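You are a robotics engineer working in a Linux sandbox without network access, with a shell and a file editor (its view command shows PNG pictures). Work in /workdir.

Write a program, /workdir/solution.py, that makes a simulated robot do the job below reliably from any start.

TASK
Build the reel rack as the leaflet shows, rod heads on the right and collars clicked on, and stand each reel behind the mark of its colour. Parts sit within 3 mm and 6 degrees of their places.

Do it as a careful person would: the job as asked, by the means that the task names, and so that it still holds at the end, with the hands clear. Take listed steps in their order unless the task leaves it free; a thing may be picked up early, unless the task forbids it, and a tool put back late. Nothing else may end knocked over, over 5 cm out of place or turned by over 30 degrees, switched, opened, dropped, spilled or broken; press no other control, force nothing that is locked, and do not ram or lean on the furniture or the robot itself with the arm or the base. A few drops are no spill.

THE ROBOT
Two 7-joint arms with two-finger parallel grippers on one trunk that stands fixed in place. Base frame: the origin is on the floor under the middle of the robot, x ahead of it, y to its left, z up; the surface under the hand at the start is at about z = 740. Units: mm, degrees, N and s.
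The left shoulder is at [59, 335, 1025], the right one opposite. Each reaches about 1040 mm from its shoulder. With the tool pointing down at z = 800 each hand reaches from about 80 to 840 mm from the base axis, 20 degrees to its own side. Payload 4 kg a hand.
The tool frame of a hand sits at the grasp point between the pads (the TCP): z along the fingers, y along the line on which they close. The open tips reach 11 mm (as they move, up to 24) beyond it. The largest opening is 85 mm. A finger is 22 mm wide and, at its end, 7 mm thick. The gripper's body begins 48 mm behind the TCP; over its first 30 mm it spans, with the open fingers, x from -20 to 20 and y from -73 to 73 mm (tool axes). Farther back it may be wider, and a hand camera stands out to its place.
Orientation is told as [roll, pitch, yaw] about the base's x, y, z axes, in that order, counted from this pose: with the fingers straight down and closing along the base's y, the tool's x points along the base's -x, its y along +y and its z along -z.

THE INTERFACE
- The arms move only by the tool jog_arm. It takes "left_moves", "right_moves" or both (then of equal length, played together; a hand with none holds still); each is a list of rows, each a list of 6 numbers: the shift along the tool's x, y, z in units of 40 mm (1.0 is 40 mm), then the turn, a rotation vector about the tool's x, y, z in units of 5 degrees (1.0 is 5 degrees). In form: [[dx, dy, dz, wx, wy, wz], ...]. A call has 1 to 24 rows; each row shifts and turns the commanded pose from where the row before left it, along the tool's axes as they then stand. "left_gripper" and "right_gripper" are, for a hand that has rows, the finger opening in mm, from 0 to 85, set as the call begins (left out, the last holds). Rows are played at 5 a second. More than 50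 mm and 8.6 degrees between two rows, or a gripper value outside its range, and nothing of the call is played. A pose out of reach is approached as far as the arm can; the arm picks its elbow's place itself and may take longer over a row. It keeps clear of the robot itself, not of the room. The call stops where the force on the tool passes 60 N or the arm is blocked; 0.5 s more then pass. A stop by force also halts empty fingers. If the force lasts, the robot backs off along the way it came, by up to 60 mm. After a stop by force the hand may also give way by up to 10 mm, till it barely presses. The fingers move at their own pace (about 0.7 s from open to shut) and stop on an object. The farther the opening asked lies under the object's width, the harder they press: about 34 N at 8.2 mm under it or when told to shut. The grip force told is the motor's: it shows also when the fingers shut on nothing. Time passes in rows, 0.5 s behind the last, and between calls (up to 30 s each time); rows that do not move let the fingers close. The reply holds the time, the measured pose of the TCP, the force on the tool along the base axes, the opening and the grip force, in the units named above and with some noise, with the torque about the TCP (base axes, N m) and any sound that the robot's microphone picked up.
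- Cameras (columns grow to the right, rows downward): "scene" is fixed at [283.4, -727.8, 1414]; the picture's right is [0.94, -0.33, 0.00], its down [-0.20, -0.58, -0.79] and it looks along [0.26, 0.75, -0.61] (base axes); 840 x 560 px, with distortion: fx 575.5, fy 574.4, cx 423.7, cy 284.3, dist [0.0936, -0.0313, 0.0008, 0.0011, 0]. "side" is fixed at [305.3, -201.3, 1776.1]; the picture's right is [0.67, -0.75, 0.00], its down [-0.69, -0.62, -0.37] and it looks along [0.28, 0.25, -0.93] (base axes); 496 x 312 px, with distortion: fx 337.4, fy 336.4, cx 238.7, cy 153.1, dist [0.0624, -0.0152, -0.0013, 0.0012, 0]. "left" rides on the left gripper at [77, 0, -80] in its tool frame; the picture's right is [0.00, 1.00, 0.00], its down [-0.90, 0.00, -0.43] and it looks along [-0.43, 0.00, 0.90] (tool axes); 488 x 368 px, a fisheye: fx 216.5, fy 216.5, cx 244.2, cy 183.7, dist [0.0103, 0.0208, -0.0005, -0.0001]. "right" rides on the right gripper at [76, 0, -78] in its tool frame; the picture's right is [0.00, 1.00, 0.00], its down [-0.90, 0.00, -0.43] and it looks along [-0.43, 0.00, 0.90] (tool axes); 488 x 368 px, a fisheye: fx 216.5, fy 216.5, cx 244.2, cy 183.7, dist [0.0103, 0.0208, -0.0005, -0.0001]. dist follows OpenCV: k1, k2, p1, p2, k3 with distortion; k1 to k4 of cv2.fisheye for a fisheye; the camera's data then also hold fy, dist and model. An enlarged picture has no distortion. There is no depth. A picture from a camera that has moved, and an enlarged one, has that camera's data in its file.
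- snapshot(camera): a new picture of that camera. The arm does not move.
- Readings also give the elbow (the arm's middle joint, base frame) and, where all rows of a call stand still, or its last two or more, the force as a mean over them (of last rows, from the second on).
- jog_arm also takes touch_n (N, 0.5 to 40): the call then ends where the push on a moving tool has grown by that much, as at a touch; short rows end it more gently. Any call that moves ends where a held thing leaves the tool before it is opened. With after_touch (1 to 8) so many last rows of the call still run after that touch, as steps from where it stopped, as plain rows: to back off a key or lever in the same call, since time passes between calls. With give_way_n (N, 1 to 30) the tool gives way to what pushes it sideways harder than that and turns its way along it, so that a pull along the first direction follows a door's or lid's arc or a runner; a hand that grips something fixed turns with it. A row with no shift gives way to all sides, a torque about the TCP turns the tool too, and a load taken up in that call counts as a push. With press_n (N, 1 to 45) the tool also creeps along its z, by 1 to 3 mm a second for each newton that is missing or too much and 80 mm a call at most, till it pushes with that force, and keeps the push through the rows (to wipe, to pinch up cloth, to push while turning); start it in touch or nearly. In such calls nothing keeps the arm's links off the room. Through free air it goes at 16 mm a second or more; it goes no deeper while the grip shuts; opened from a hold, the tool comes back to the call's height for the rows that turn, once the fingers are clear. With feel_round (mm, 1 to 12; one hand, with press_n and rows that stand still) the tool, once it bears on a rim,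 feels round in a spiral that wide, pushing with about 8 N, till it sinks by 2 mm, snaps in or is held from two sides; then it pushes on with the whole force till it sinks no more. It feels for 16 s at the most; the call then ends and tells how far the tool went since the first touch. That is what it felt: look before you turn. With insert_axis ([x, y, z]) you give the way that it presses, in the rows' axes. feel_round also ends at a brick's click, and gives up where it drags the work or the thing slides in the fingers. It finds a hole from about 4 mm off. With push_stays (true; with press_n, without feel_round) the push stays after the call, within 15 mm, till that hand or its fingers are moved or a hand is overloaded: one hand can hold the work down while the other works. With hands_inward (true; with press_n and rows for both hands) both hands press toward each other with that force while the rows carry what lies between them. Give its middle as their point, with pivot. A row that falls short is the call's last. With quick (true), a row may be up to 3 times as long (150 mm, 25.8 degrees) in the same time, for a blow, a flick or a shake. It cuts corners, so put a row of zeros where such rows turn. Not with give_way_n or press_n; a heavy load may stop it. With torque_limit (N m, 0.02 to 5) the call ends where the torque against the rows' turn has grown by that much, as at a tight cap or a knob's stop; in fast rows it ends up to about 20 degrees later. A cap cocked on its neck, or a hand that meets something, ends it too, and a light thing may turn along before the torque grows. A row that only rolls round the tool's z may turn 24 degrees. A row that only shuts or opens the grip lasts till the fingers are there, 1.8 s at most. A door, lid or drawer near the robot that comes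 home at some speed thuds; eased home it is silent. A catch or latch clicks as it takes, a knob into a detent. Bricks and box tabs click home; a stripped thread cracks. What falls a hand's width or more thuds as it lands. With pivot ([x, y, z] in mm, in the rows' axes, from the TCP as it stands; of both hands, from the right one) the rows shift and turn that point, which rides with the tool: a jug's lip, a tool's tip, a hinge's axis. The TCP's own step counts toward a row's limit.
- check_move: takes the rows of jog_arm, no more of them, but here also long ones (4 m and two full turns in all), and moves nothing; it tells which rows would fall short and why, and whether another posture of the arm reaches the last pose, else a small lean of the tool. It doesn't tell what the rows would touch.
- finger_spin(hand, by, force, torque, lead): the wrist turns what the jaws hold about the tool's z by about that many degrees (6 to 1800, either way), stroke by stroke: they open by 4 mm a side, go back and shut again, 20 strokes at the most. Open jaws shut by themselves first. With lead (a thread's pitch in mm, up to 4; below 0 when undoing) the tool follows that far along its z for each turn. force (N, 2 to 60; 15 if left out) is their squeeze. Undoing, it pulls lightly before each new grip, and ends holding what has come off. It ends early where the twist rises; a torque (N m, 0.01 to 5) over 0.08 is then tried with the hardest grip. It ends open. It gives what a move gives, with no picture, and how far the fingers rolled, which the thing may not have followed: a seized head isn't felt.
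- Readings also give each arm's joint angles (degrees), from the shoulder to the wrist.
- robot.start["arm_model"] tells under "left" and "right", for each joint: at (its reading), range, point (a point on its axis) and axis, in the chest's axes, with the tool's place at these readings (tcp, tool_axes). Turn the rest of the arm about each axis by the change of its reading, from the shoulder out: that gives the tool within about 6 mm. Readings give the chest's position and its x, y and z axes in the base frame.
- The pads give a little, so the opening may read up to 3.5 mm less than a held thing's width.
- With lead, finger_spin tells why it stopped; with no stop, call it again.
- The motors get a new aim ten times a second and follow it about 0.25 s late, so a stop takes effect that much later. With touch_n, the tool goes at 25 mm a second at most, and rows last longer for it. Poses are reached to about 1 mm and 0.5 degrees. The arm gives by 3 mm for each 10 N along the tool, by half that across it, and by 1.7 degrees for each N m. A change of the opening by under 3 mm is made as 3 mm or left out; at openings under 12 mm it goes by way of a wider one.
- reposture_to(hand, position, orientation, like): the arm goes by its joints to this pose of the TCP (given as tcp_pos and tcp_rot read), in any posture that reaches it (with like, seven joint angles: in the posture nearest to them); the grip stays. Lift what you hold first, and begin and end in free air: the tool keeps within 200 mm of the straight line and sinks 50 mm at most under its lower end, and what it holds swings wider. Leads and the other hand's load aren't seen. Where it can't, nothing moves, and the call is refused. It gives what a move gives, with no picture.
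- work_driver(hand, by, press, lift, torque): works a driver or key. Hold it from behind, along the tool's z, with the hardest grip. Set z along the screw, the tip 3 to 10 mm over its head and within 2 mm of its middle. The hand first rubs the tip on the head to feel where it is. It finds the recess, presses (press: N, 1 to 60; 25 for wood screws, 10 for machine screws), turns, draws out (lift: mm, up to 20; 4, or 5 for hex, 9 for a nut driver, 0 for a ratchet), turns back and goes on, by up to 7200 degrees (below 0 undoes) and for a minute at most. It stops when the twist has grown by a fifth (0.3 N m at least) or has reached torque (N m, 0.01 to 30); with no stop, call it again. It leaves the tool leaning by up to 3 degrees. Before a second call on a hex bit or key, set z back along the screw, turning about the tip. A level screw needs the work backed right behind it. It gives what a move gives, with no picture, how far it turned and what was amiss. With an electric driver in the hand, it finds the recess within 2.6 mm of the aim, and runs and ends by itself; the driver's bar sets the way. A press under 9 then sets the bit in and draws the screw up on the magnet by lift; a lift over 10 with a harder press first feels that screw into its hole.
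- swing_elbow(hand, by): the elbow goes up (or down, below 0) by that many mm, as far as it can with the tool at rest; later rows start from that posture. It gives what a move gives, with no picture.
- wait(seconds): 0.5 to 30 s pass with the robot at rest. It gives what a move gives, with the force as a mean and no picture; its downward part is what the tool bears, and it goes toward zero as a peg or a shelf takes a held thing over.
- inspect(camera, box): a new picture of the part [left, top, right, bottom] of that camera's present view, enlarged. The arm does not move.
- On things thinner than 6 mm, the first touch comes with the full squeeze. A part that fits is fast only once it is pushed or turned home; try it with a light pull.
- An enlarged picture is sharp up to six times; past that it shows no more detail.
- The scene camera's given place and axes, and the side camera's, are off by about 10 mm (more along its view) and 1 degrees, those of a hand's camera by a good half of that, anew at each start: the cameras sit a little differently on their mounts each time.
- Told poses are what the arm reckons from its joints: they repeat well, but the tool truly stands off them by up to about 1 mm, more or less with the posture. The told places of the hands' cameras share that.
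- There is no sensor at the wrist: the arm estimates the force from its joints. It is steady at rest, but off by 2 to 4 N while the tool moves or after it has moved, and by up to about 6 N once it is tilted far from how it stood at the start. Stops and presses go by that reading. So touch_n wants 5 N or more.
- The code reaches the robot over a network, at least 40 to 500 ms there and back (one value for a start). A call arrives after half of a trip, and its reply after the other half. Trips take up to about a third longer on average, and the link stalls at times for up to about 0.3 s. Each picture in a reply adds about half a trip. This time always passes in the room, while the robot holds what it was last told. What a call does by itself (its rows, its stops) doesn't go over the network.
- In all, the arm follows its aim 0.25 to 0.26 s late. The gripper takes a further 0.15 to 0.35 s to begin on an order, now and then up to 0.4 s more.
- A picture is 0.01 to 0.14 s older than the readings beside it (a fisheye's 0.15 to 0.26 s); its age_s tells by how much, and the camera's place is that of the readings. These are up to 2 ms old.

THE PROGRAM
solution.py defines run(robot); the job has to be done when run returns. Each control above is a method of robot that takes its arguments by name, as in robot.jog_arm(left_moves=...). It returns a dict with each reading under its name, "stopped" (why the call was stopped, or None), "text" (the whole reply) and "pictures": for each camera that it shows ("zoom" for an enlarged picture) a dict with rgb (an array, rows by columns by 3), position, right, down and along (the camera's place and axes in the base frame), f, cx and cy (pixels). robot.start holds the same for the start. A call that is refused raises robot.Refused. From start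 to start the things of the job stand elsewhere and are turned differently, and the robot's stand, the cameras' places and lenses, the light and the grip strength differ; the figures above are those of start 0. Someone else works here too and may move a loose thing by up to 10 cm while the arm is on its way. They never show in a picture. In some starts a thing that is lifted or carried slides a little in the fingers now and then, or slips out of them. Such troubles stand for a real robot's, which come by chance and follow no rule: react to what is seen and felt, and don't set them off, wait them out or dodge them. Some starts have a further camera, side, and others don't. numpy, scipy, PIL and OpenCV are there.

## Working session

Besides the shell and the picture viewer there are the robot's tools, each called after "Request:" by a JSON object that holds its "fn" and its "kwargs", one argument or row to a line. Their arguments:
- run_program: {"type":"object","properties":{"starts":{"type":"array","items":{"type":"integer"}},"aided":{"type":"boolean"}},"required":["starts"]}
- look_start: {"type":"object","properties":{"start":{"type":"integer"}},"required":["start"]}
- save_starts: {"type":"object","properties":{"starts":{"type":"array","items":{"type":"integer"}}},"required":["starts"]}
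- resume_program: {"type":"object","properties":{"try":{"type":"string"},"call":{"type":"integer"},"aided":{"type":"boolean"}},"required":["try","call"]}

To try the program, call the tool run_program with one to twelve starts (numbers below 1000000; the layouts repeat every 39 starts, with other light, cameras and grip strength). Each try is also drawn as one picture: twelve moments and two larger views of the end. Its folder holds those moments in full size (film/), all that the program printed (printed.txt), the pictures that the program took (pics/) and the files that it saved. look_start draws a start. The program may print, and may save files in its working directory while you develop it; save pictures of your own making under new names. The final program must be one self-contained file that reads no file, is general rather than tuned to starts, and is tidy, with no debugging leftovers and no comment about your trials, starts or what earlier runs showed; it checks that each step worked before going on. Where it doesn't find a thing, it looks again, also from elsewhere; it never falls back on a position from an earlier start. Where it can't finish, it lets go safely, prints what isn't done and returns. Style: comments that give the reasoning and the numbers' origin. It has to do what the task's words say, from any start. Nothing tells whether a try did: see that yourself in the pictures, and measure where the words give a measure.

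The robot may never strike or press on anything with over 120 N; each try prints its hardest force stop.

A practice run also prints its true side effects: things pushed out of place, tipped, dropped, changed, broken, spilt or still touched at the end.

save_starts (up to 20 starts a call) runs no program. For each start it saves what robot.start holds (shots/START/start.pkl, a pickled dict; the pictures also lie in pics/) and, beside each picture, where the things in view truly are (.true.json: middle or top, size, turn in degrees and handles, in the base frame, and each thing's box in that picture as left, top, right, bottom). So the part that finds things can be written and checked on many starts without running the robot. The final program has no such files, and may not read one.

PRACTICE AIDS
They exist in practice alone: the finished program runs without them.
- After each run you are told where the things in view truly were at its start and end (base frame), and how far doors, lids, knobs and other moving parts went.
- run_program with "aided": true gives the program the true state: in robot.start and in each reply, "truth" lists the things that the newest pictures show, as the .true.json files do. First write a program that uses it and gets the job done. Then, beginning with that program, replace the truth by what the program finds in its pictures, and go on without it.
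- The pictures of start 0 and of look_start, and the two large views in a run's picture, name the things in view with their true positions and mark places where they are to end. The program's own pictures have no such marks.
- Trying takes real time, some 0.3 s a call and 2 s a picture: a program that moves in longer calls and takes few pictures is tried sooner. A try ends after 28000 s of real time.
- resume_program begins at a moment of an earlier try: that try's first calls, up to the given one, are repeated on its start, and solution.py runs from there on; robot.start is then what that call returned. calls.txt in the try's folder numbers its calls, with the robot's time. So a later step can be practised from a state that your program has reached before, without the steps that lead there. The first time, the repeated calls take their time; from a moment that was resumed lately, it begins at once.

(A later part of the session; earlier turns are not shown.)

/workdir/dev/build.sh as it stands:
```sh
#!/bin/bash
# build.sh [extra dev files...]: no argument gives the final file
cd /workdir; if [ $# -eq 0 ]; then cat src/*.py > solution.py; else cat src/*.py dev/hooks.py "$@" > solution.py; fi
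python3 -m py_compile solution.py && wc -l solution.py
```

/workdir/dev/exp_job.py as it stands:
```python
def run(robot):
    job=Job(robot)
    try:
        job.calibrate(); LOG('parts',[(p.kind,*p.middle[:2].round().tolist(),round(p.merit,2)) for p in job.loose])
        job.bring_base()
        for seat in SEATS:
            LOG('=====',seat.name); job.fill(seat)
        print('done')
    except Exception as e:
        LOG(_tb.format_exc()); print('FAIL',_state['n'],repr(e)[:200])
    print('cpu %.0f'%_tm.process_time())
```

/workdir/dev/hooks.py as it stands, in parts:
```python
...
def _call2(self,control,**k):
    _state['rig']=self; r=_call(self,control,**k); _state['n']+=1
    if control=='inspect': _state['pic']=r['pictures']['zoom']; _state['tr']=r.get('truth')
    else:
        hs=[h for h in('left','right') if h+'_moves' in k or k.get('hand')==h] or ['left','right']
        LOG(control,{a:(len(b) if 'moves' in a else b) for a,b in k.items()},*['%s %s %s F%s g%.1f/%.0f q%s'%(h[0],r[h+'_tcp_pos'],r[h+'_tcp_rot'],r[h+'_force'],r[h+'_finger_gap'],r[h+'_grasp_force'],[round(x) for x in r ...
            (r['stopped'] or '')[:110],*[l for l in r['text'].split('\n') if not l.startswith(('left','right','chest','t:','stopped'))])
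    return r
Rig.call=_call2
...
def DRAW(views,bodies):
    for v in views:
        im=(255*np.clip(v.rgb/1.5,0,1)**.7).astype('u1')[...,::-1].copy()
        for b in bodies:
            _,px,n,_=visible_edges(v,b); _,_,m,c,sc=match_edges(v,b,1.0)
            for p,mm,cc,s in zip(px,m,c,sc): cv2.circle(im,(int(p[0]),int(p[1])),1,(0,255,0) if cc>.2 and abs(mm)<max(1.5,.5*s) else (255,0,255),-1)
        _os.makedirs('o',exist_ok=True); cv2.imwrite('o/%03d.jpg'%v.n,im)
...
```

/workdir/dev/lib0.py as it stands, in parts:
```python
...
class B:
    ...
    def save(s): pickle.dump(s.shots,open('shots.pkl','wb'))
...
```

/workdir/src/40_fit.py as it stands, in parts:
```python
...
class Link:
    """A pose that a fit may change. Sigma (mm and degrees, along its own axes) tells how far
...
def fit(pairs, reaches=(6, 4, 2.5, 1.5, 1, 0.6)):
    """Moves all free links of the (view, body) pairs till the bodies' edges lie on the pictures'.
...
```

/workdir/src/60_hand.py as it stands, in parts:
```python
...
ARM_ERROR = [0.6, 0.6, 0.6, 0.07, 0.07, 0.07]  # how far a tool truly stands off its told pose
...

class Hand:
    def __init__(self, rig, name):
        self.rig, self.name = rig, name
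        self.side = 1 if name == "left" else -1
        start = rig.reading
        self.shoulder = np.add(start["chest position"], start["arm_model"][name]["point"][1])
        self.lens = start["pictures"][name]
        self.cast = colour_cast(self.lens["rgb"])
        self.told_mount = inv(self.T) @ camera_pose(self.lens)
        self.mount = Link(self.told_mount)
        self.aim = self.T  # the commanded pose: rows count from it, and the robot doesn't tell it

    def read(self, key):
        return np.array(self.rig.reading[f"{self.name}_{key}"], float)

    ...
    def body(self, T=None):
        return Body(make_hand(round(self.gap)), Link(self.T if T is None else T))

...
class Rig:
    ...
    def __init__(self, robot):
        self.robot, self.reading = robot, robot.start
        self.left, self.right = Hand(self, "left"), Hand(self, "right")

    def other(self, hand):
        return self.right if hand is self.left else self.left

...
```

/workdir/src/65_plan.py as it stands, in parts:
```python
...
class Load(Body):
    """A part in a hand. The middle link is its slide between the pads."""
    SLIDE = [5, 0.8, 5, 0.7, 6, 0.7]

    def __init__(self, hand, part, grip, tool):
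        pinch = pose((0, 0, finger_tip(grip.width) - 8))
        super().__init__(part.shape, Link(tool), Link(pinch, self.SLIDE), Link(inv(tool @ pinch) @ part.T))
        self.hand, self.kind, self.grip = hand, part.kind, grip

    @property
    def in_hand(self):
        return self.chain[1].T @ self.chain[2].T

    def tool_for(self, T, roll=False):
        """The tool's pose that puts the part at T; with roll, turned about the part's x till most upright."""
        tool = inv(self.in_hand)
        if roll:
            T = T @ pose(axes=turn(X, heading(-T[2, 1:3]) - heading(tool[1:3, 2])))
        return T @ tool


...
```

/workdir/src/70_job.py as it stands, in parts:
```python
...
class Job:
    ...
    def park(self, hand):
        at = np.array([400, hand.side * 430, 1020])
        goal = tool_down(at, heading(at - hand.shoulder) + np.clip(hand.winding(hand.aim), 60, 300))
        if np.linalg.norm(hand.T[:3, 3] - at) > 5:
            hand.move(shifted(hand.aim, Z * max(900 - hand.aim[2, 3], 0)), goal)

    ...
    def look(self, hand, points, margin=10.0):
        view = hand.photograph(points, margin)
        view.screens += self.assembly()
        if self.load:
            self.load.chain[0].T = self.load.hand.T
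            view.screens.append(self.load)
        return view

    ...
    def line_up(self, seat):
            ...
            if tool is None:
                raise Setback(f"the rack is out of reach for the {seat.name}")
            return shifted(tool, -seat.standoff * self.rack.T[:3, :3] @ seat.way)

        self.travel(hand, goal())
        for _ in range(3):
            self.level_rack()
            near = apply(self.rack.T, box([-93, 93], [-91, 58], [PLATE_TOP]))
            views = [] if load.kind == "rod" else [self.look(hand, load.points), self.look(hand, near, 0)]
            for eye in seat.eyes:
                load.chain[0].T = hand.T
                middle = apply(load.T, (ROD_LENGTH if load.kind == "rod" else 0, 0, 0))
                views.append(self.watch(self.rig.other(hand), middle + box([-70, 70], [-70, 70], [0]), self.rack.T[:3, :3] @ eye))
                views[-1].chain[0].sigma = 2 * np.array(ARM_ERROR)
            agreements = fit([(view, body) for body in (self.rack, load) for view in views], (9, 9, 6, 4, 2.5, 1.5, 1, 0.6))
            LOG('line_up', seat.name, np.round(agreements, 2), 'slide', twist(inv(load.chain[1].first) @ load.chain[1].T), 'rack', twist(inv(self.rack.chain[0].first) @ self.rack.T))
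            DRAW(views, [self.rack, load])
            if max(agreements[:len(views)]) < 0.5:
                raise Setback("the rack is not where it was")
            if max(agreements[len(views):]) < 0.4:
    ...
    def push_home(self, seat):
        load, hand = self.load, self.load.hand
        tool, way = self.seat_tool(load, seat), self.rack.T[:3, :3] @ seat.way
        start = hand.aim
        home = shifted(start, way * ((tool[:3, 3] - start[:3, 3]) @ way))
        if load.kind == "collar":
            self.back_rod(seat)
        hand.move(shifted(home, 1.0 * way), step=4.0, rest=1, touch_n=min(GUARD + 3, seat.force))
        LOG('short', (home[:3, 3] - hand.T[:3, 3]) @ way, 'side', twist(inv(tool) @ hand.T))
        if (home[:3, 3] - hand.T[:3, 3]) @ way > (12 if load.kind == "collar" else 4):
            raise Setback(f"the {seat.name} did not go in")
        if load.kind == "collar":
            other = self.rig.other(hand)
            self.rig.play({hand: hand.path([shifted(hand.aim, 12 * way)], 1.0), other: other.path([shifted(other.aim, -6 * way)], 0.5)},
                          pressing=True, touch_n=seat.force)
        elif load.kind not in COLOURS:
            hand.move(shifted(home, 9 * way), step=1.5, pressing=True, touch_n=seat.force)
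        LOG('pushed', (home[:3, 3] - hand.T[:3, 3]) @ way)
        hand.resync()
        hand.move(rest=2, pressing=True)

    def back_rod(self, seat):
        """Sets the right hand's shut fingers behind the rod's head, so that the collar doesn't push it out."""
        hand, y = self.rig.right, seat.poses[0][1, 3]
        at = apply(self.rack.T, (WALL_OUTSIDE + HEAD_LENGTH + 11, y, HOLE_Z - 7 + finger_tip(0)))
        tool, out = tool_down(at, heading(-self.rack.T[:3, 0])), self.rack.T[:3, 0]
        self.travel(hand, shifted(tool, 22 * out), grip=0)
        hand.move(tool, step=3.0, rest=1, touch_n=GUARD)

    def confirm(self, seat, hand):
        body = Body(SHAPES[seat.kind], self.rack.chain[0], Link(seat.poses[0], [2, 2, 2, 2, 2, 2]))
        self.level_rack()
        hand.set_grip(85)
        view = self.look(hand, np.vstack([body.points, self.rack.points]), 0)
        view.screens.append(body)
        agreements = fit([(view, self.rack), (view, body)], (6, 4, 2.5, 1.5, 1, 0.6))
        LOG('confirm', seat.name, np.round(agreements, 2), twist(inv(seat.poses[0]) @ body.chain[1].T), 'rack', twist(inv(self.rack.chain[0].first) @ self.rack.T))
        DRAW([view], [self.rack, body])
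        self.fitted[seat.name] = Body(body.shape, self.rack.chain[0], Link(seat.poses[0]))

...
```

```bash
cd /workdir/runs/008_start1 && grep -v "jog_arm\|photo" log.txt | cut -c1-220 | head -60; grep -n "" log.txt | grep "jog_arm" | tail -4 | cut -c1-330; grep -c . calls.txt; grep -o "sound[^;]*" log.txt | sort | uniq -c | head
```

```text
[20 35s] parts [('green', 717.0, 67.0, np.float64(0.93)), ('red', 729.0, 115.0, np.float64(0.82)), ('blue', 752.0, 213.0, np.float64(0.89)), ('yellow', 740.0, 164.0, np.float64(0.96)), ('rod', 672.0, -340.0, np.float64(0
[24 63s] find_again base off 0.6 merit 1.00 [562.91 -95.89 764.24] yaw 167.1 true [564.0, -96.0, 763.0]
[26 65s] second look base 1.00
[35 82s] find_again base off 1.2 merit 1.00 [ 403.02 -100.01  764.29] yaw -89.7 true [403.0, -101.0, 763.0]
[35 82s] ===== divider 1
[38 91s] find_again divider off 1.7 merit 0.95 [510.08  31.51 770.87] yaw 87.4 true [511.0, 32.0, 771.0]
[40 93s] second look divider 1.00
[48 107s] line_up divider 1 [1.   1.   0.94 0.89 0.84 0.94] slide [-1.07  0.62 -0.26  0.65  0.36  0.18] rack [ 1.86 -0.06 -0.26 -0.09  0.08 -0.02]
[53 114s] short 0.4291610937955081 side [-0.82  0.03 -0.42  0.47  0.56 -0.1 ]
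[54 116s] pushed 0.32988894108344374
[60 124s] confirm divider 1 [0.99 0.75] [ 0.01  1.84  1.06 -1.63  0.15  0.33] rack [ 0.28  0.21  0.08 -0.04  0.03  0.06]
[60 124s] ===== divider 2
[62 126s] find_again divider off 1.7 merit 0.88 [543.47 109.63 770.92] yaw 89.2 true [544.0, 110.0, 771.0]
[64 128s] second look divider 0.94
[72 140s] line_up divider 2 [0.   1.   1.   0.   0.83 0.93] slide [-0.22  0.82 -0.88  0.28  0.2   0.11] rack [-0.13 -0.16 -0.06 -0.07  0.04 -0.03]
[77 147s] short 0.8285506957921648 side [-0.13 -0.27 -0.83  0.05  0.28  0.06]
[78 149s] pushed 0.6287265678939216
[84 156s] confirm divider 2 [1.   0.95] [ 0.03  1.73  1.01 -1.89  0.02  0.41] rack [ 0.15 -0.05  0.03 -0.08  0.04  0.01]
[84 156s] ===== divider 3
[86 158s] find_again divider off 0.7 merit 0.92 [542.36 143.63 770.93] yaw 87.7 true [543.0, 145.0, 771.0]
[88 160s] second look divider 0.98
[96 173s] line_up divider 3 [0.17 0.96 0.99 0.   0.88 0.95] slide [-0.1   0.78 -0.1   0.67  0.44  0.06] rack [ 0.08 -0.36 -0.14 -0.06 -0.02 -0.01]
[100 179s] short 0.5496375471973306 side [-0.58  0.34 -0.54  0.29  0.21  0.3 ]
[101 181s] pushed 0.34956481647225895
[107 188s] confirm divider 3 [1.   0.97] [-0.16  2.17  1.67 -0.43  0.49  0.27] rack [-0.09  0.04 -0.01 -0.09  0.03 -0.01]
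[107 188s] ===== divider 4
[109 192s] find_again divider off 1.0 merit 0.97 [578.16 182.5  770.91] yaw 90.2 true [579.0, 183.0, 771.0]
[111 194s] second look divider 1.00
[119 208s] line_up divider 4 [0.   0.92 0.91 0.   0.94 0.95] slide [0.25 0.11 5.05 0.34 0.   0.18] rack [-0.29 -0.11  0.07 -0.08  0.04 -0.03]
[121 212s] short 0.5065458914668494 side [-0.14 -0.29 -0.51  0.21  0.09  0.08]
[122 214s] pushed 0.10646163500786962
[128 221s] confirm divider 4 [0.97 0.96] [-0.    1.58  1.14 -1.88  0.3   0.27] rack [ 0.07  0.23  0.21 -0.04  0.01  0.01]
[128 221s] ===== divider 5
[130 224s] find_again divider off 1.1 merit 1.00 [494.71 237.74 770.94] yaw 69.5 true [496.0, 239.0, 771.0]
[132 226s] second look divider 1.00
[140 240s] line_up divider 5 [1.   1.   0.88 0.   0.81 0.95] slide [ 0.39  0.57 -0.37  0.47  0.19  0.33] rack [ 0.13  0.06 -0.07 -0.06  0.03 -0.03]
[145 248s] short 0.08627961906370782 side [-0.37 -0.43 -0.09 -0.06  0.35  0.12]
[146 250s] pushed -0.013513208838745983
[152 257s] confirm divider 5 [0.98 0.83] [ 0.89  0.7  -0.64  0.07  0.97 -1.6 ] rack [-0.16 -0.03  0.17 -0.03  0.01  0.04]
[152 257s] ===== back rod
[154 259s] find_again rod off 1.3 merit 0.64 [ 626.86 -317.23  757.99] yaw 62.9 true [627.0, -319.0, 758.0]
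[164 282s] line_up back rod [1.   1.   0.53 0.59] slide [ 1.65 -0.17  0.05  0.   -0.12 -0.03] rack [-0.2  -0.34 -0.12 -0.01  0.01  0.04]
[171 300s] Traceback (most recent call last):
  File "solution.py", line 1435, in run
    LOG('=====',seat.name); job.fill(seat)
                            ~~~~~~~~^^^^^^
  File "solution.py", line 1355, in fill
    self.push_home(seat)
    ~~~~~~~~~~~~~~^^^^^^
  File "solution.py", line 1317, in push_home
    hand.move(shifted(home, 1.0 * way), step=4.0, rest=1, touch_n=min(GUARD + 3, seat.force))
    ~~~~~~~~~^^^^^^^^^^^^^^^^^^^^^^^^^^^^^^^^^^^^^^^^^^^^^^^^^^^^^^^^^^^^^^^^^^^^^^^^^^^^^^^^
  File "solution.py", line 767, in move
    return self.rig.play({self: poses}, {self: grip}, **options)
           ~~~~~~~~~~~~~^^^^^^^^^^^^^^^^^^^^^^^^^^^^^^^^^^^^^^^^
  File "solution.py", line 851, in play
    raise Setback(f"the {hand.name} hand fell {shift:.0f} mm and {angle:.0f} degrees short")
<run_path>.Setback: the right hand fell 29 mm and 0 degrees short

210:[168 287s] jog_arm {'right_moves': 2} r [454.0, -416.8, 792.2] [-0.1, -0.2, 90.4] F[0.8, -1.8, -0.9] g18.0/40 q[-11, 35, 3, 114, -3, 31, -74] 
211:[169 292s] jog_arm {'touch_n': 12.0, 'right_moves': 24} r [454.3, -322.9, 792.3] [-0.1, 0.0, 90.4] F[1.3, -0.6, -0.8] g18.0/39 q[4, 34, 5, 116, -5, 30, -86] 
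212:[170 299s] jog_arm {'touch_n': 12.0, 'right_moves': 24} r [453.9, -233.3, 792.1] [-0.2, 0.1, 90.2] F[2.1, -1.4, -2.8] g18.0/40 q[-7, 39, -30, 113, 33, 36, -134] 
213:[171 300s] jog_arm {'touch_n': 12.0, 'right_moves': 7} r [453.9, -233.4, 792.1] [-0.2, 0.1, 90.2] F[2.0, -0.8, -3.0] g18.0/40 q[-7, 39, -30, 113, 33, 36, -134] 
171
```

```bash
cd /workdir/runs/008_start1 && ls o film | tr '\n' ' '; python3 - <<'E'
import glob
from PIL import Image
fs=sorted(glob.glob('o/*.jpg'))
sel=fs[8:11]+fs[-3:]
M=Image.new('RGB',(488*3,488*2))
for i,f in enumerate(sel): M.paste(Image.open(f),((i%3)*488,(i//3)*488))
M.save('/workdir/tmp/m.png')
E
```

```text
film: 00_0s.png 01_20s.png 02_56s.png 03_75s.png 04_93s.png 05_111s.png 06_126s.png 07_149s.png 08_181s.png 09_217s.png 10_255s.png 11_300s.png  o: 044.jpg 045.jpg 048.jpg 060.jpg 069.jpg 070.jpg 072.jpg 084.jpg 093.jpg 094.jpg 096.jpg 107.jpg 116.jpg 117.jpg 119.jpg 128.jpg 137.jpg 138.jpg 140.jpg 152.jpg 161.jpg 164.jpg 
```

View /workdir/tmp/m.png

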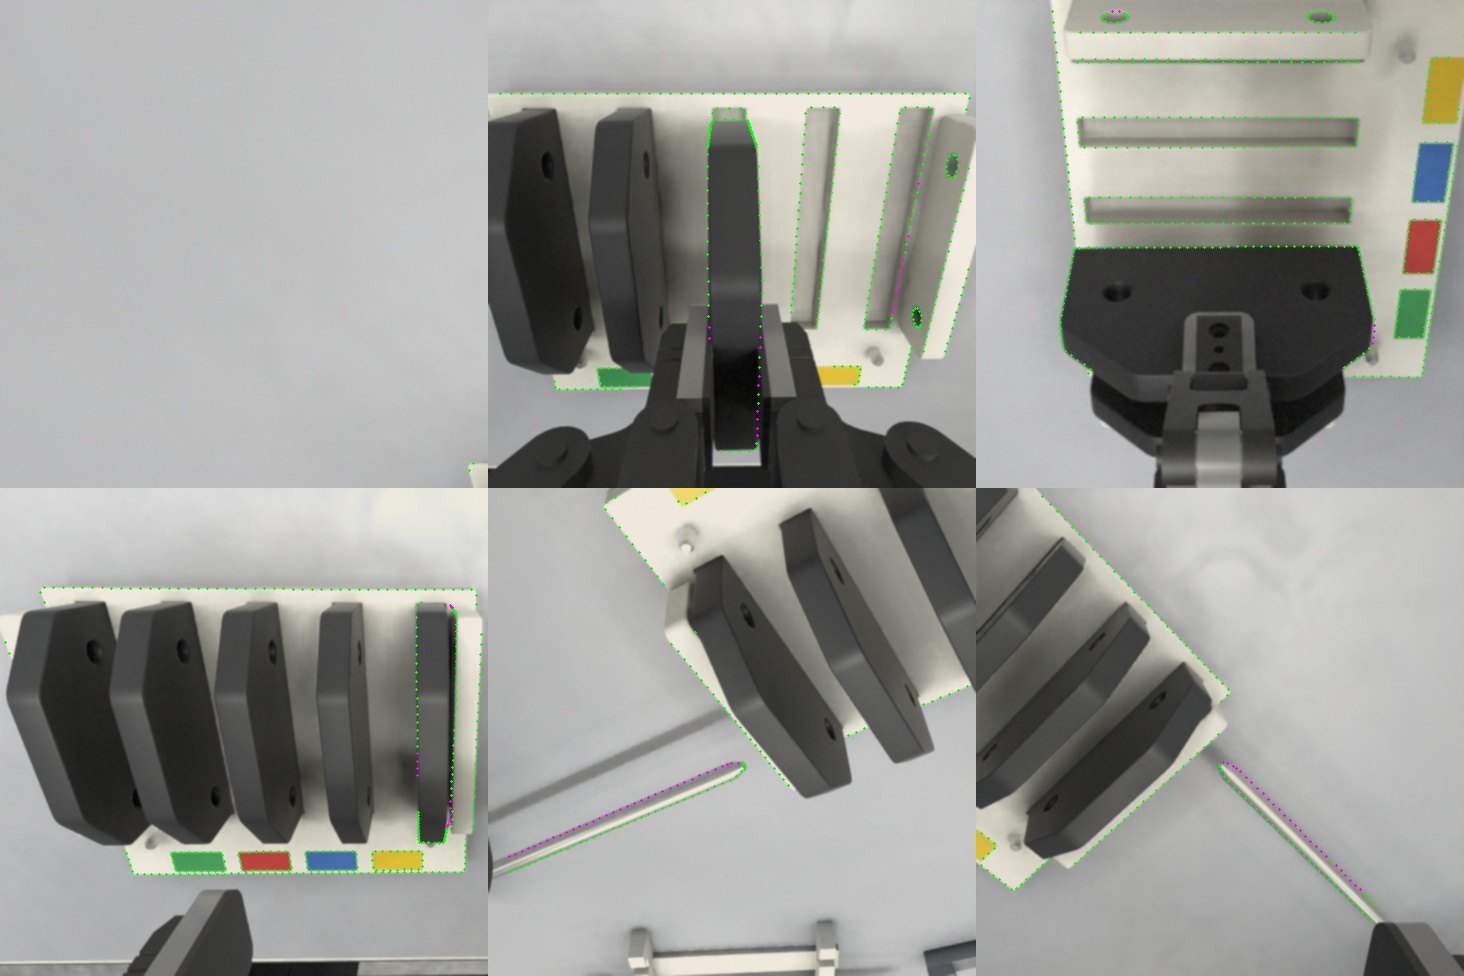

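```bash
cd /workdir && python3 - <<'E'
s=open('src/65_plan.py').read()
s=s.replace('''    """A part in a hand. The middle link is its slide between the pads."""''','''    """A part in a hand, which is the first link of its chain. The second is its slide between the pads."""''')
s=s.replace("super().__init__(part.shape, Link(tool), Link(pinch","super().__init__(part.shape, hand, Link(pinch").replace("self.hand, self.kind, self.grip = hand, part.kind, grip","self.hand, self.kind, self.grip, self.grasp = hand, part.kind, grip, tool")
open('src/65_plan.py','w').write(s)
s=open('src/60_hand.py').read()
s=s.replace('''class Hand:
''','''class Hand:
    sigma = None  # as a link in a chain, a hand is where its readings say

''')
open('src/60_hand.py','w').write(s)
s=open('src/70_job.py').read()
s=s.replace("            self.load.chain[0].T = self.load.hand.T\n","").replace("                load.chain[0].T = hand.T\n","").replace("load.chain[0].T","load.grasp")
s=s.replace('''            views = [] if load.kind == "rod" else [self.look(hand, load.points), self.look(hand, near, 0)]
''','''            views = [] if load.kind == "rod" else [self.look(hand, near, 0)]
            if load.kind == "collar":
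                views.append(self.look(hand, load.points))
''')
s=s.replace('''        if load.kind == "collar":
            self.back_rod(seat)
''','''        if load.kind == "collar":
            self.back_rod(seat)
        if load.kind == "rod":
            self.park(self.rig.left)
''')
s=s.replace('''        view = self.look(hand, np.vstack([body.points, self.rack.points]), 0)
        view.screens.append(body)
        agreements = fit([(view, self.rack), (view, body)], (6, 4, 2.5, 1.5, 1, 0.6))
''','''        views = [self.look(hand, np.vstack([body.points, self.rack.points]), 0)]
        if seat.kind == "divider":
            views.append(self.look(self.rig.other(hand), body.points, 25))
            views[-1].chain[0].sigma = 2 * np.array(ARM_ERROR)
        for view in views:
            view.screens.append(body)
        agreements = fit([(view, b) for b in (self.rack, body) for view in views], (6, 4, 2.5, 1.5, 1, 0.6))
''').replace("DRAW([view], [self.rack, body])","DRAW(views, [self.rack, body])")
open('src/70_job.py','w').write(s)
h=open('dev/hooks.py').read()
h=h.replace("""*[l for l in r['text'].split('\\n') if not l.startswith(('left','right','chest','t:','stopped'))])""","""*['TEXT:'+l for l in r['text'].split('\\n') if not l.startswith(('chest','t:','stopped','truth',*[h+'_'+k for h in('left','right') for k in('tcp','force','moment','finger','grasp','joint','elbow')]))],*['KEY:%s=%s'%(a,b) for a,b in r.items() if not a.startswith(('left_','right_','chest','pictures','text','stopped','truth')) and a!='t'])""")
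open('dev/hooks.py','w').write(h)
E
sed -i 's/round(p.merit,2)/round(float(p.merit),2)/' dev/exp_job.py; dev/build.sh dev/exp_job.py
cat > dev/brief.sh <<'E'
#!/bin/bash
# brief.sh RUN [regex]: the log without the moves
grep -v "photo\|^  " /workdir/runs/$1/log.txt | awk '!/jog_arm/ || /TEXT:|KEY:/' | sed -E 's/jog_arm.*(TEXT:)/\1/; s/([0-9]\.[0-9]{2})[0-9]+/\1/g; s/  +/ /g' | grep -E "${2:-.}" | cut -c1-${W:-170}
E
chmod +x dev/brief.sh
```

```text
1447 solution.py
```

Request:
{"fn": "run_program", "kwargs": {
  "starts": [1,4],
  "aided": true
}}

```text
start 1: the program ran to its end; ended at 75 s after 29 calls; force stops 0; side effects: none; picture: runs/009_start1/film.png
truly, at the start (base frame, mm): reel rack base middle [564.0, -96.0, 763.0], turned 167.0 degrees; black divider middle [496.0, 239.0, 771.0], turned -111.0 degrees; black divider middle [579.0, 183.0, 771.0], turned -90.0 degrees; black divider middle [543.0, 145.0, 771.0], turned -93.0 degrees; black divider middle [544.0, 110.0, 771.0], turned -91.0 degrees; black divider middle [511.0, 32.0, 771.0], turned -93.0 degrees; steel rod middle [627.0, -319.0, 758.0], turned -29.0 degrees; steel rod middle [672.0, -341.0, 758.0], turned -29.0 degrees; grey tape guide middle [728.0, -137.0, 750.0], turned 82.0 degrees; blue reel middle [753.0, 213.0, 793.0], turned 23.0 degrees; yellow reel middle [742.0, 164.0, 793.0], turned 23.0 degrees; red reel middle [730.0, 114.0, 793.0], turned 23.0 degrees; green reel middle [719.0, 65.0, 793.0], turned 23.0 degrees; orange collar middle [776.0, -16.0, 749.0], turned 58.0 degrees; orange collar middle [791.0, -72.0, 749.0], turned 88.0 degrees; blue servo middle [557.0, 337.0, 757.0], turned -93.0 degrees
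truly, at the end (base frame, mm): reel rack base middle [402.0, -100.0, 763.0], turned -90.0 degrees; black divider middle [496.0, 239.0, 771.0], turned -111.0 degrees; black divider middle [579.0, 183.0, 771.0], turned -90.0 degrees; black divider middle [543.0, 145.0, 771.0], turned -93.0 degrees; black divider middle [544.0, 110.0, 771.0], turned -91.0 degrees; black divider middle [511.0, 32.0, 771.0], turned -93.0 degrees; steel rod middle [627.0, -319.0, 758.0], turned -29.0 degrees; steel rod middle [672.0, -341.0, 758.0], turned -29.0 degrees; grey tape guide middle [728.0, -137.0, 750.0], turned 82.0 degrees; blue reel middle [753.0, 213.0, 793.0], turned 23.0 degrees; yellow reel middle [742.0, 164.0, 793.0], turned 23.0 degrees; red reel middle [730.0, 114.0, 793.0], turned 23.0 degrees; green reel middle [719.0, 65.0, 793.0], turned 23.0 degrees; orange collar middle [776.0, -16.0, 749.0], turned 58.0 degrees; orange collar middle [791.0, -72.0, 749.0], turned 88.0 degrees; blue servo middle [554.0, 449.0, 757.0], turned -97.0 degrees
FAIL 29 Setback('stopped in row 22 (right hand): the held thing left the tool; the commanded pose is now the measured one')
cpu 22

start 4: the program ran to its end; ended at 483 s after 233 calls; force stops 0; side effects: none; picture: runs/009_start4/film.png
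truly, at the start (base frame, mm): reel rack base middle [512.0, 116.0, 763.0], turned -76.0 degrees; black divider middle [557.0, 432.0, 771.0], turned -90.0 degrees; black divider middle [490.0, 389.0, 771.0], turned -76.0 degrees; black divider middle [542.0, 334.0, 771.0], turned -86.0 degrees; black divider middle [451.0, 301.0, 771.0], turned -88.0 degrees; black divider middle [540.0, 270.0, 771.0], turned -88.0 degrees; steel rod middle [605.0, -137.0, 758.0], turned 33.0 degrees; steel rod middle [646.0, -108.0, 758.0], turned 33.0 degrees; grey tape guide middle [669.0, 102.0, 750.0], turned -101.0 degrees; blue reel middle [720.0, 426.0, 793.0], turned 30.0 degrees; yellow reel middle [714.0, 376.0, 793.0], turned 30.0 degrees; red reel middle [709.0, 325.0, 793.0], turned 30.0 degrees; green reel middle [703.0, 275.0, 793.0], turned 30.0 degrees; orange collar middle [730.0, 142.0, 749.0], turned 83.0 degrees; orange collar middle [752.0, -16.0, 749.0], turned 56.0 degrees; blue servo middle [507.0, 537.0, 757.0], turned -93.0 degrees
truly, at the end (base frame, mm): reel rack base middle [406.0, -87.0, 763.0], turned -90.0 degrees; black divider middle [422.0, -160.0, 781.0], turned -90.0 degrees; black divider middle [422.0, -123.0, 781.0], turned -90.0 degrees; black divider middle [422.0, -87.0, 781.0], turned -90.0 degrees; black divider middle [422.0, -50.0, 781.0], turned -90.0 degrees; black divider middle [422.0, -14.0, 781.0], turned -90.0 degrees; steel rod middle [388.0, -90.0, 773.0], turned -180.0 degrees; steel rod middle [456.0, -89.0, 773.0], turned -180.0 degrees; grey tape guide middle [669.0, 102.0, 750.0], turned -101.0 degrees; blue reel middle [720.0, 426.0, 793.0], turned 30.0 degrees; yellow reel middle [714.0, 376.0, 793.0], turned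 30.0 degrees; red reel middle [709.0, 325.0, 793.0], turned 30.0 degrees; green reel middle [703.0, 275.0, 793.0], turned 30.0 degrees; orange collar middle [730.0, 142.0, 749.0], turned 83.0 degrees; orange collar middle [491.0, 100.0, 749.0], turned 73.0 degrees; rod rest middle [626.0, -123.0, 750.0], turned -55.0 degrees
FAIL 233 Setback('the collar is no longer where it was')
cpu 27
```

```bash
cd /workdir; tail -25 runs/009_start1/log.txt | grep jog_arm | tail -3 | cut -c1-400; dev/brief.sh 009_start4 "line_up|short|pushed|confirm|TEXT|hole|collar|rod" | tail -42
```

```text
[27 68s] jog_arm {'touch_n': 9.0, 'right_moves': 11} r [561.8, -100.4, 770.8] [-0.1, 0.0, -102.6] F[1.7, -0.4, 0.0] g66.1/0 q[19, 51, -9, 83, 10, 47, 46]  TEXT:right joints allow a turn about the tool's z of: [270.0, -160.0] KEY:right joints allow a turn about the tool's z of=[270.0, -160.0]
[28 70s] jog_arm {'right_moves': 1, 'right_gripper': 0.0} r [561.3, -100.1, 771.3] [0.0, 0.0, -103.0] F[-1.9, -2.3, 1.8] g60.3/40 q[19, 50, -9, 83, 10, 47, 45]  TEXT:left_mean force: [-1.42, -1.16, 0.18] TEXT:right_mean force: [1.27, -1.14, -0.03] TEXT:right joints allow a turn about the tool's z of: [270.0, -160.0] KEY:right joints allow a turn about the tool's z of=[270.0, -160.0]
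[29 75s] jog_arm {'right_moves': 22} r [406.6, -99.4, 785.0] [0.1, -0.3, 0.1] F[0.6, -1.4, 0.3] g3.2/2 q[11, 42, -34, 111, 38, 38, 112] stopped in row 22 (right hand): the held thing left the tool; the commanded pose is now the measured one TEXT:right joints allow a turn about the tool's z of: [360.0, -90.0] KEY:right joints allow a turn about the tool's z of=[360.0, -90.0]
[194 399s] TEXT:right joints allow a turn about the tool's z of: [10.0, -320.0] KEY:right joints allow a turn about the tool's z of=[10.0, -320.0]
[195 400s] TEXT:right joints allow a turn about the tool's z of: [10.0, -320.0] KEY:right joints allow a turn about the tool's z of=[10.0, -320.0]
[196 401s] TEXT:right joints allow a turn about the tool's z of: [10.0, -320.0] KEY:right joints allow a turn about the tool's z of=[10.0, -320.0]
[197 403s] TEXT:right joints allow a turn about the tool's z of: [10.0, -320.0] KEY:right joints allow a turn about the tool's z of=[10.0, -320.0]
[198 408s] TEXT:left joints allow a turn about the tool's z of: [160.0, -150.0] KEY:left joints allow a turn about the tool's z of=[160.0, -150.0]
[199 411s] TEXT:left joints allow a turn about the tool's z of: [100.0, -220.0] KEY:left joints allow a turn about the tool's z of=[100.0, -220.0]
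[201 418s] TEXT:left joints allow a turn about the tool's z of: [250.0, -170.0] KEY:left joints allow a turn about the tool's z of=[250.0, -170.0]
[202 420s] TEXT:left joints allow a turn about the tool's z of: [300.0, -90.0] KEY:left joints allow a turn about the tool's z of=[300.0, -90.0]
[203 420s] line_up front rod [0.95 1. 0.62 0.79] slide [ 3.71 0.18 0.51 0.01 -0.13 -0.08] rack [ 0.01 -0.03 -0.02 -0. 0.01 0.01]
[204 422s] TEXT:right joints allow a turn about the tool's z of: [20.0, -320.0] KEY:right joints allow a turn about the tool's z of=[20.0, -320.0]
[205 424s] TEXT:right joints allow a turn about the tool's z of: [20.0, -320.0] KEY:right joints allow a turn about the tool's z of=[20.0, -320.0]
[206 425s] TEXT:right joints allow a turn about the tool's z of: [20.0, -320.0] KEY:right joints allow a turn about the tool's z of=[20.0, -320.0]
[207 426s] TEXT:right joints allow a turn about the tool's z of: [20.0, -320.0] KEY:right joints allow a turn about the tool's z of=[20.0, -320.0]
[208 430s] TEXT:left joints allow a turn about the tool's z of: [280.0, -130.0] KEY:left joints allow a turn about the tool's z of=[280.0, -130.0]
[209 436s] TEXT:right joints allow a turn about the tool's z of: [160.0, -340.0] KEY:right joints allow a turn about the tool's z of=[160.0, -340.0]
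[210 442s] TEXT:right joints allow a turn about the tool's z of: [140.0, -350.0] KEY:right joints allow a turn about the tool's z of=[140.0, -350.0]
[211 444s] TEXT:right joints allow a turn about the tool's z of: [130.0, -350.0] KEY:right joints allow a turn about the tool's z of=[130.0, -350.0]
[211 444s] short 1.04 side [ 1.05 0.11 0.37 0.1 -0.11 -0.25]
[212 446s] TEXT:right joints allow a turn about the tool's z of: [130.0, -360.0] KEY:right joints allow a turn about the tool's z of=[130.0, -360.0]
[212 446s] pushed -5.35
[213 447s] TEXT:right joints allow a turn about the tool's z of: [130.0, -360.0] KEY:right joints allow a turn about the tool's z of=[130.0, -360.0]
[214 449s] TEXT:right joints allow a turn about the tool's z of: [130.0, -350.0] KEY:right joints allow a turn about the tool's z of=[130.0, -350.0]
[215 450s] TEXT:right joints allow a turn about the tool's z of: [130.0, -360.0] KEY:right joints allow a turn about the tool's z of=[130.0, -360.0]
[216 452s] TEXT:right joints allow a turn about the tool's z of: [140.0, -360.0] KEY:right joints allow a turn about the tool's z of=[140.0, -360.0]
[217 453s] TEXT:right joints allow a turn about the tool's z of: [140.0, -360.0] KEY:right joints allow a turn about the tool's z of=[140.0, -360.0]
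[218 453s] confirm front rod [0.61 0.42] [-0. 0.11 -0.44 -0.1 -0.04 0. ] rack [-2.96 0.29 0. -0.01 0.01 -0.67]
[218 453s] ===== back collar
[219 458s] TEXT:left joints allow a turn about the tool's z of: [230.0, -160.0] KEY:left joints allow a turn about the tool's z of=[230.0, -160.0]
[220 458s] hole 1.02
[221 461s] TEXT:left joints allow a turn about the tool's z of: [180.0, -180.0] KEY:left joints allow a turn about the tool's z of=[180.0, -180.0]
[222 461s] find_again collar off 2.1 merit 1.00 [751.75 -16.08 748.83] yaw -107.6 true [752.0, -16.0, 749.0]
[223 464s] TEXT:left joints allow a turn about the tool's z of: [180.0, -180.0] KEY:left joints allow a turn about the tool's z of=[180.0, -180.0]
[224 464s] second look collar 1.00
[225 467s] TEXT:left joints allow a turn about the tool's z of: [180.0, -180.0] KEY:left joints allow a turn about the tool's z of=[180.0, -180.0]
[226 468s] TEXT:left joints allow a turn about the tool's z of: [180.0, -180.0] KEY:left joints allow a turn about the tool's z of=[180.0, -180.0]
[227 472s] TEXT:left joints allow a turn about the tool's z of: [260.0, -210.0] KEY:left joints allow a turn about the tool's z of=[260.0, -210.0]
[228 474s] TEXT:left joints allow a turn about the tool's z of: [270.0, -210.0] KEY:left joints allow a turn about the tool's z of=[270.0, -210.0]
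[229 476s] TEXT:left joints allow a turn about the tool's z of: [270.0, -210.0] KEY:left joints allow a turn about the tool's z of=[270.0, -210.0]
[230 477s] TEXT:left joints allow a turn about the tool's z of: [270.0, -210.0] KEY:left joints allow a turn about the tool's z of=[270.0, -210.0]
[231 479s] TEXT:left joints allow a turn about the tool's z of: [270.0, -200.0] KEY:left joints allow a turn about the tool's z of=[270.0, -200.0]
[232 483s] TEXT:left joints allow a turn about the tool's z of: [340.0, -110.0] KEY:left joints allow a turn about the tool's z of=[340.0, -110.0]
<run_path>.Setback: the collar is no longer where it was
```

```bash
cd /workdir && ls . src dev runs && wc -l src/*.py
```

```text
.:
__pycache__
dev
pics
runs
shots
solution.py
src
start0
tmp

dev:
brief.sh
build.sh
data.py
dbg1.py
exp_job.py
exp_survey.py
fit_base.py
fit_base2.py
fit_parts.py
fit_parts2.py
fit_parts3.py
fit_parts4.py
hooks.py
lib0.py
list.py
mont.py
rect.py
test_find.py
test_survey.py
tk.py

runs:
002_start0
004_start0
005_start0
006_start0
006_start6
007_start1
007_start13
007_start14
007_start15
007_start19
007_start2
007_start22
007_start24
007_start25
007_start4
007_start5
007_start9
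008_start1
009_start1
009_start4

src:
10_geometry.py
20_shape.py
30_parts.py
40_fit.py
50_detect.py
55_table.py
60_hand.py
65_plan.py
70_job.py
   77 src/10_geometry.py
   84 src/20_shape.py
  108 src/30_parts.py
  219 src/40_fit.py
  112 src/50_detect.py
   66 src/55_table.py
  204 src/60_hand.py
   99 src/65_plan.py
  418 src/70_job.py
 1387 total
```

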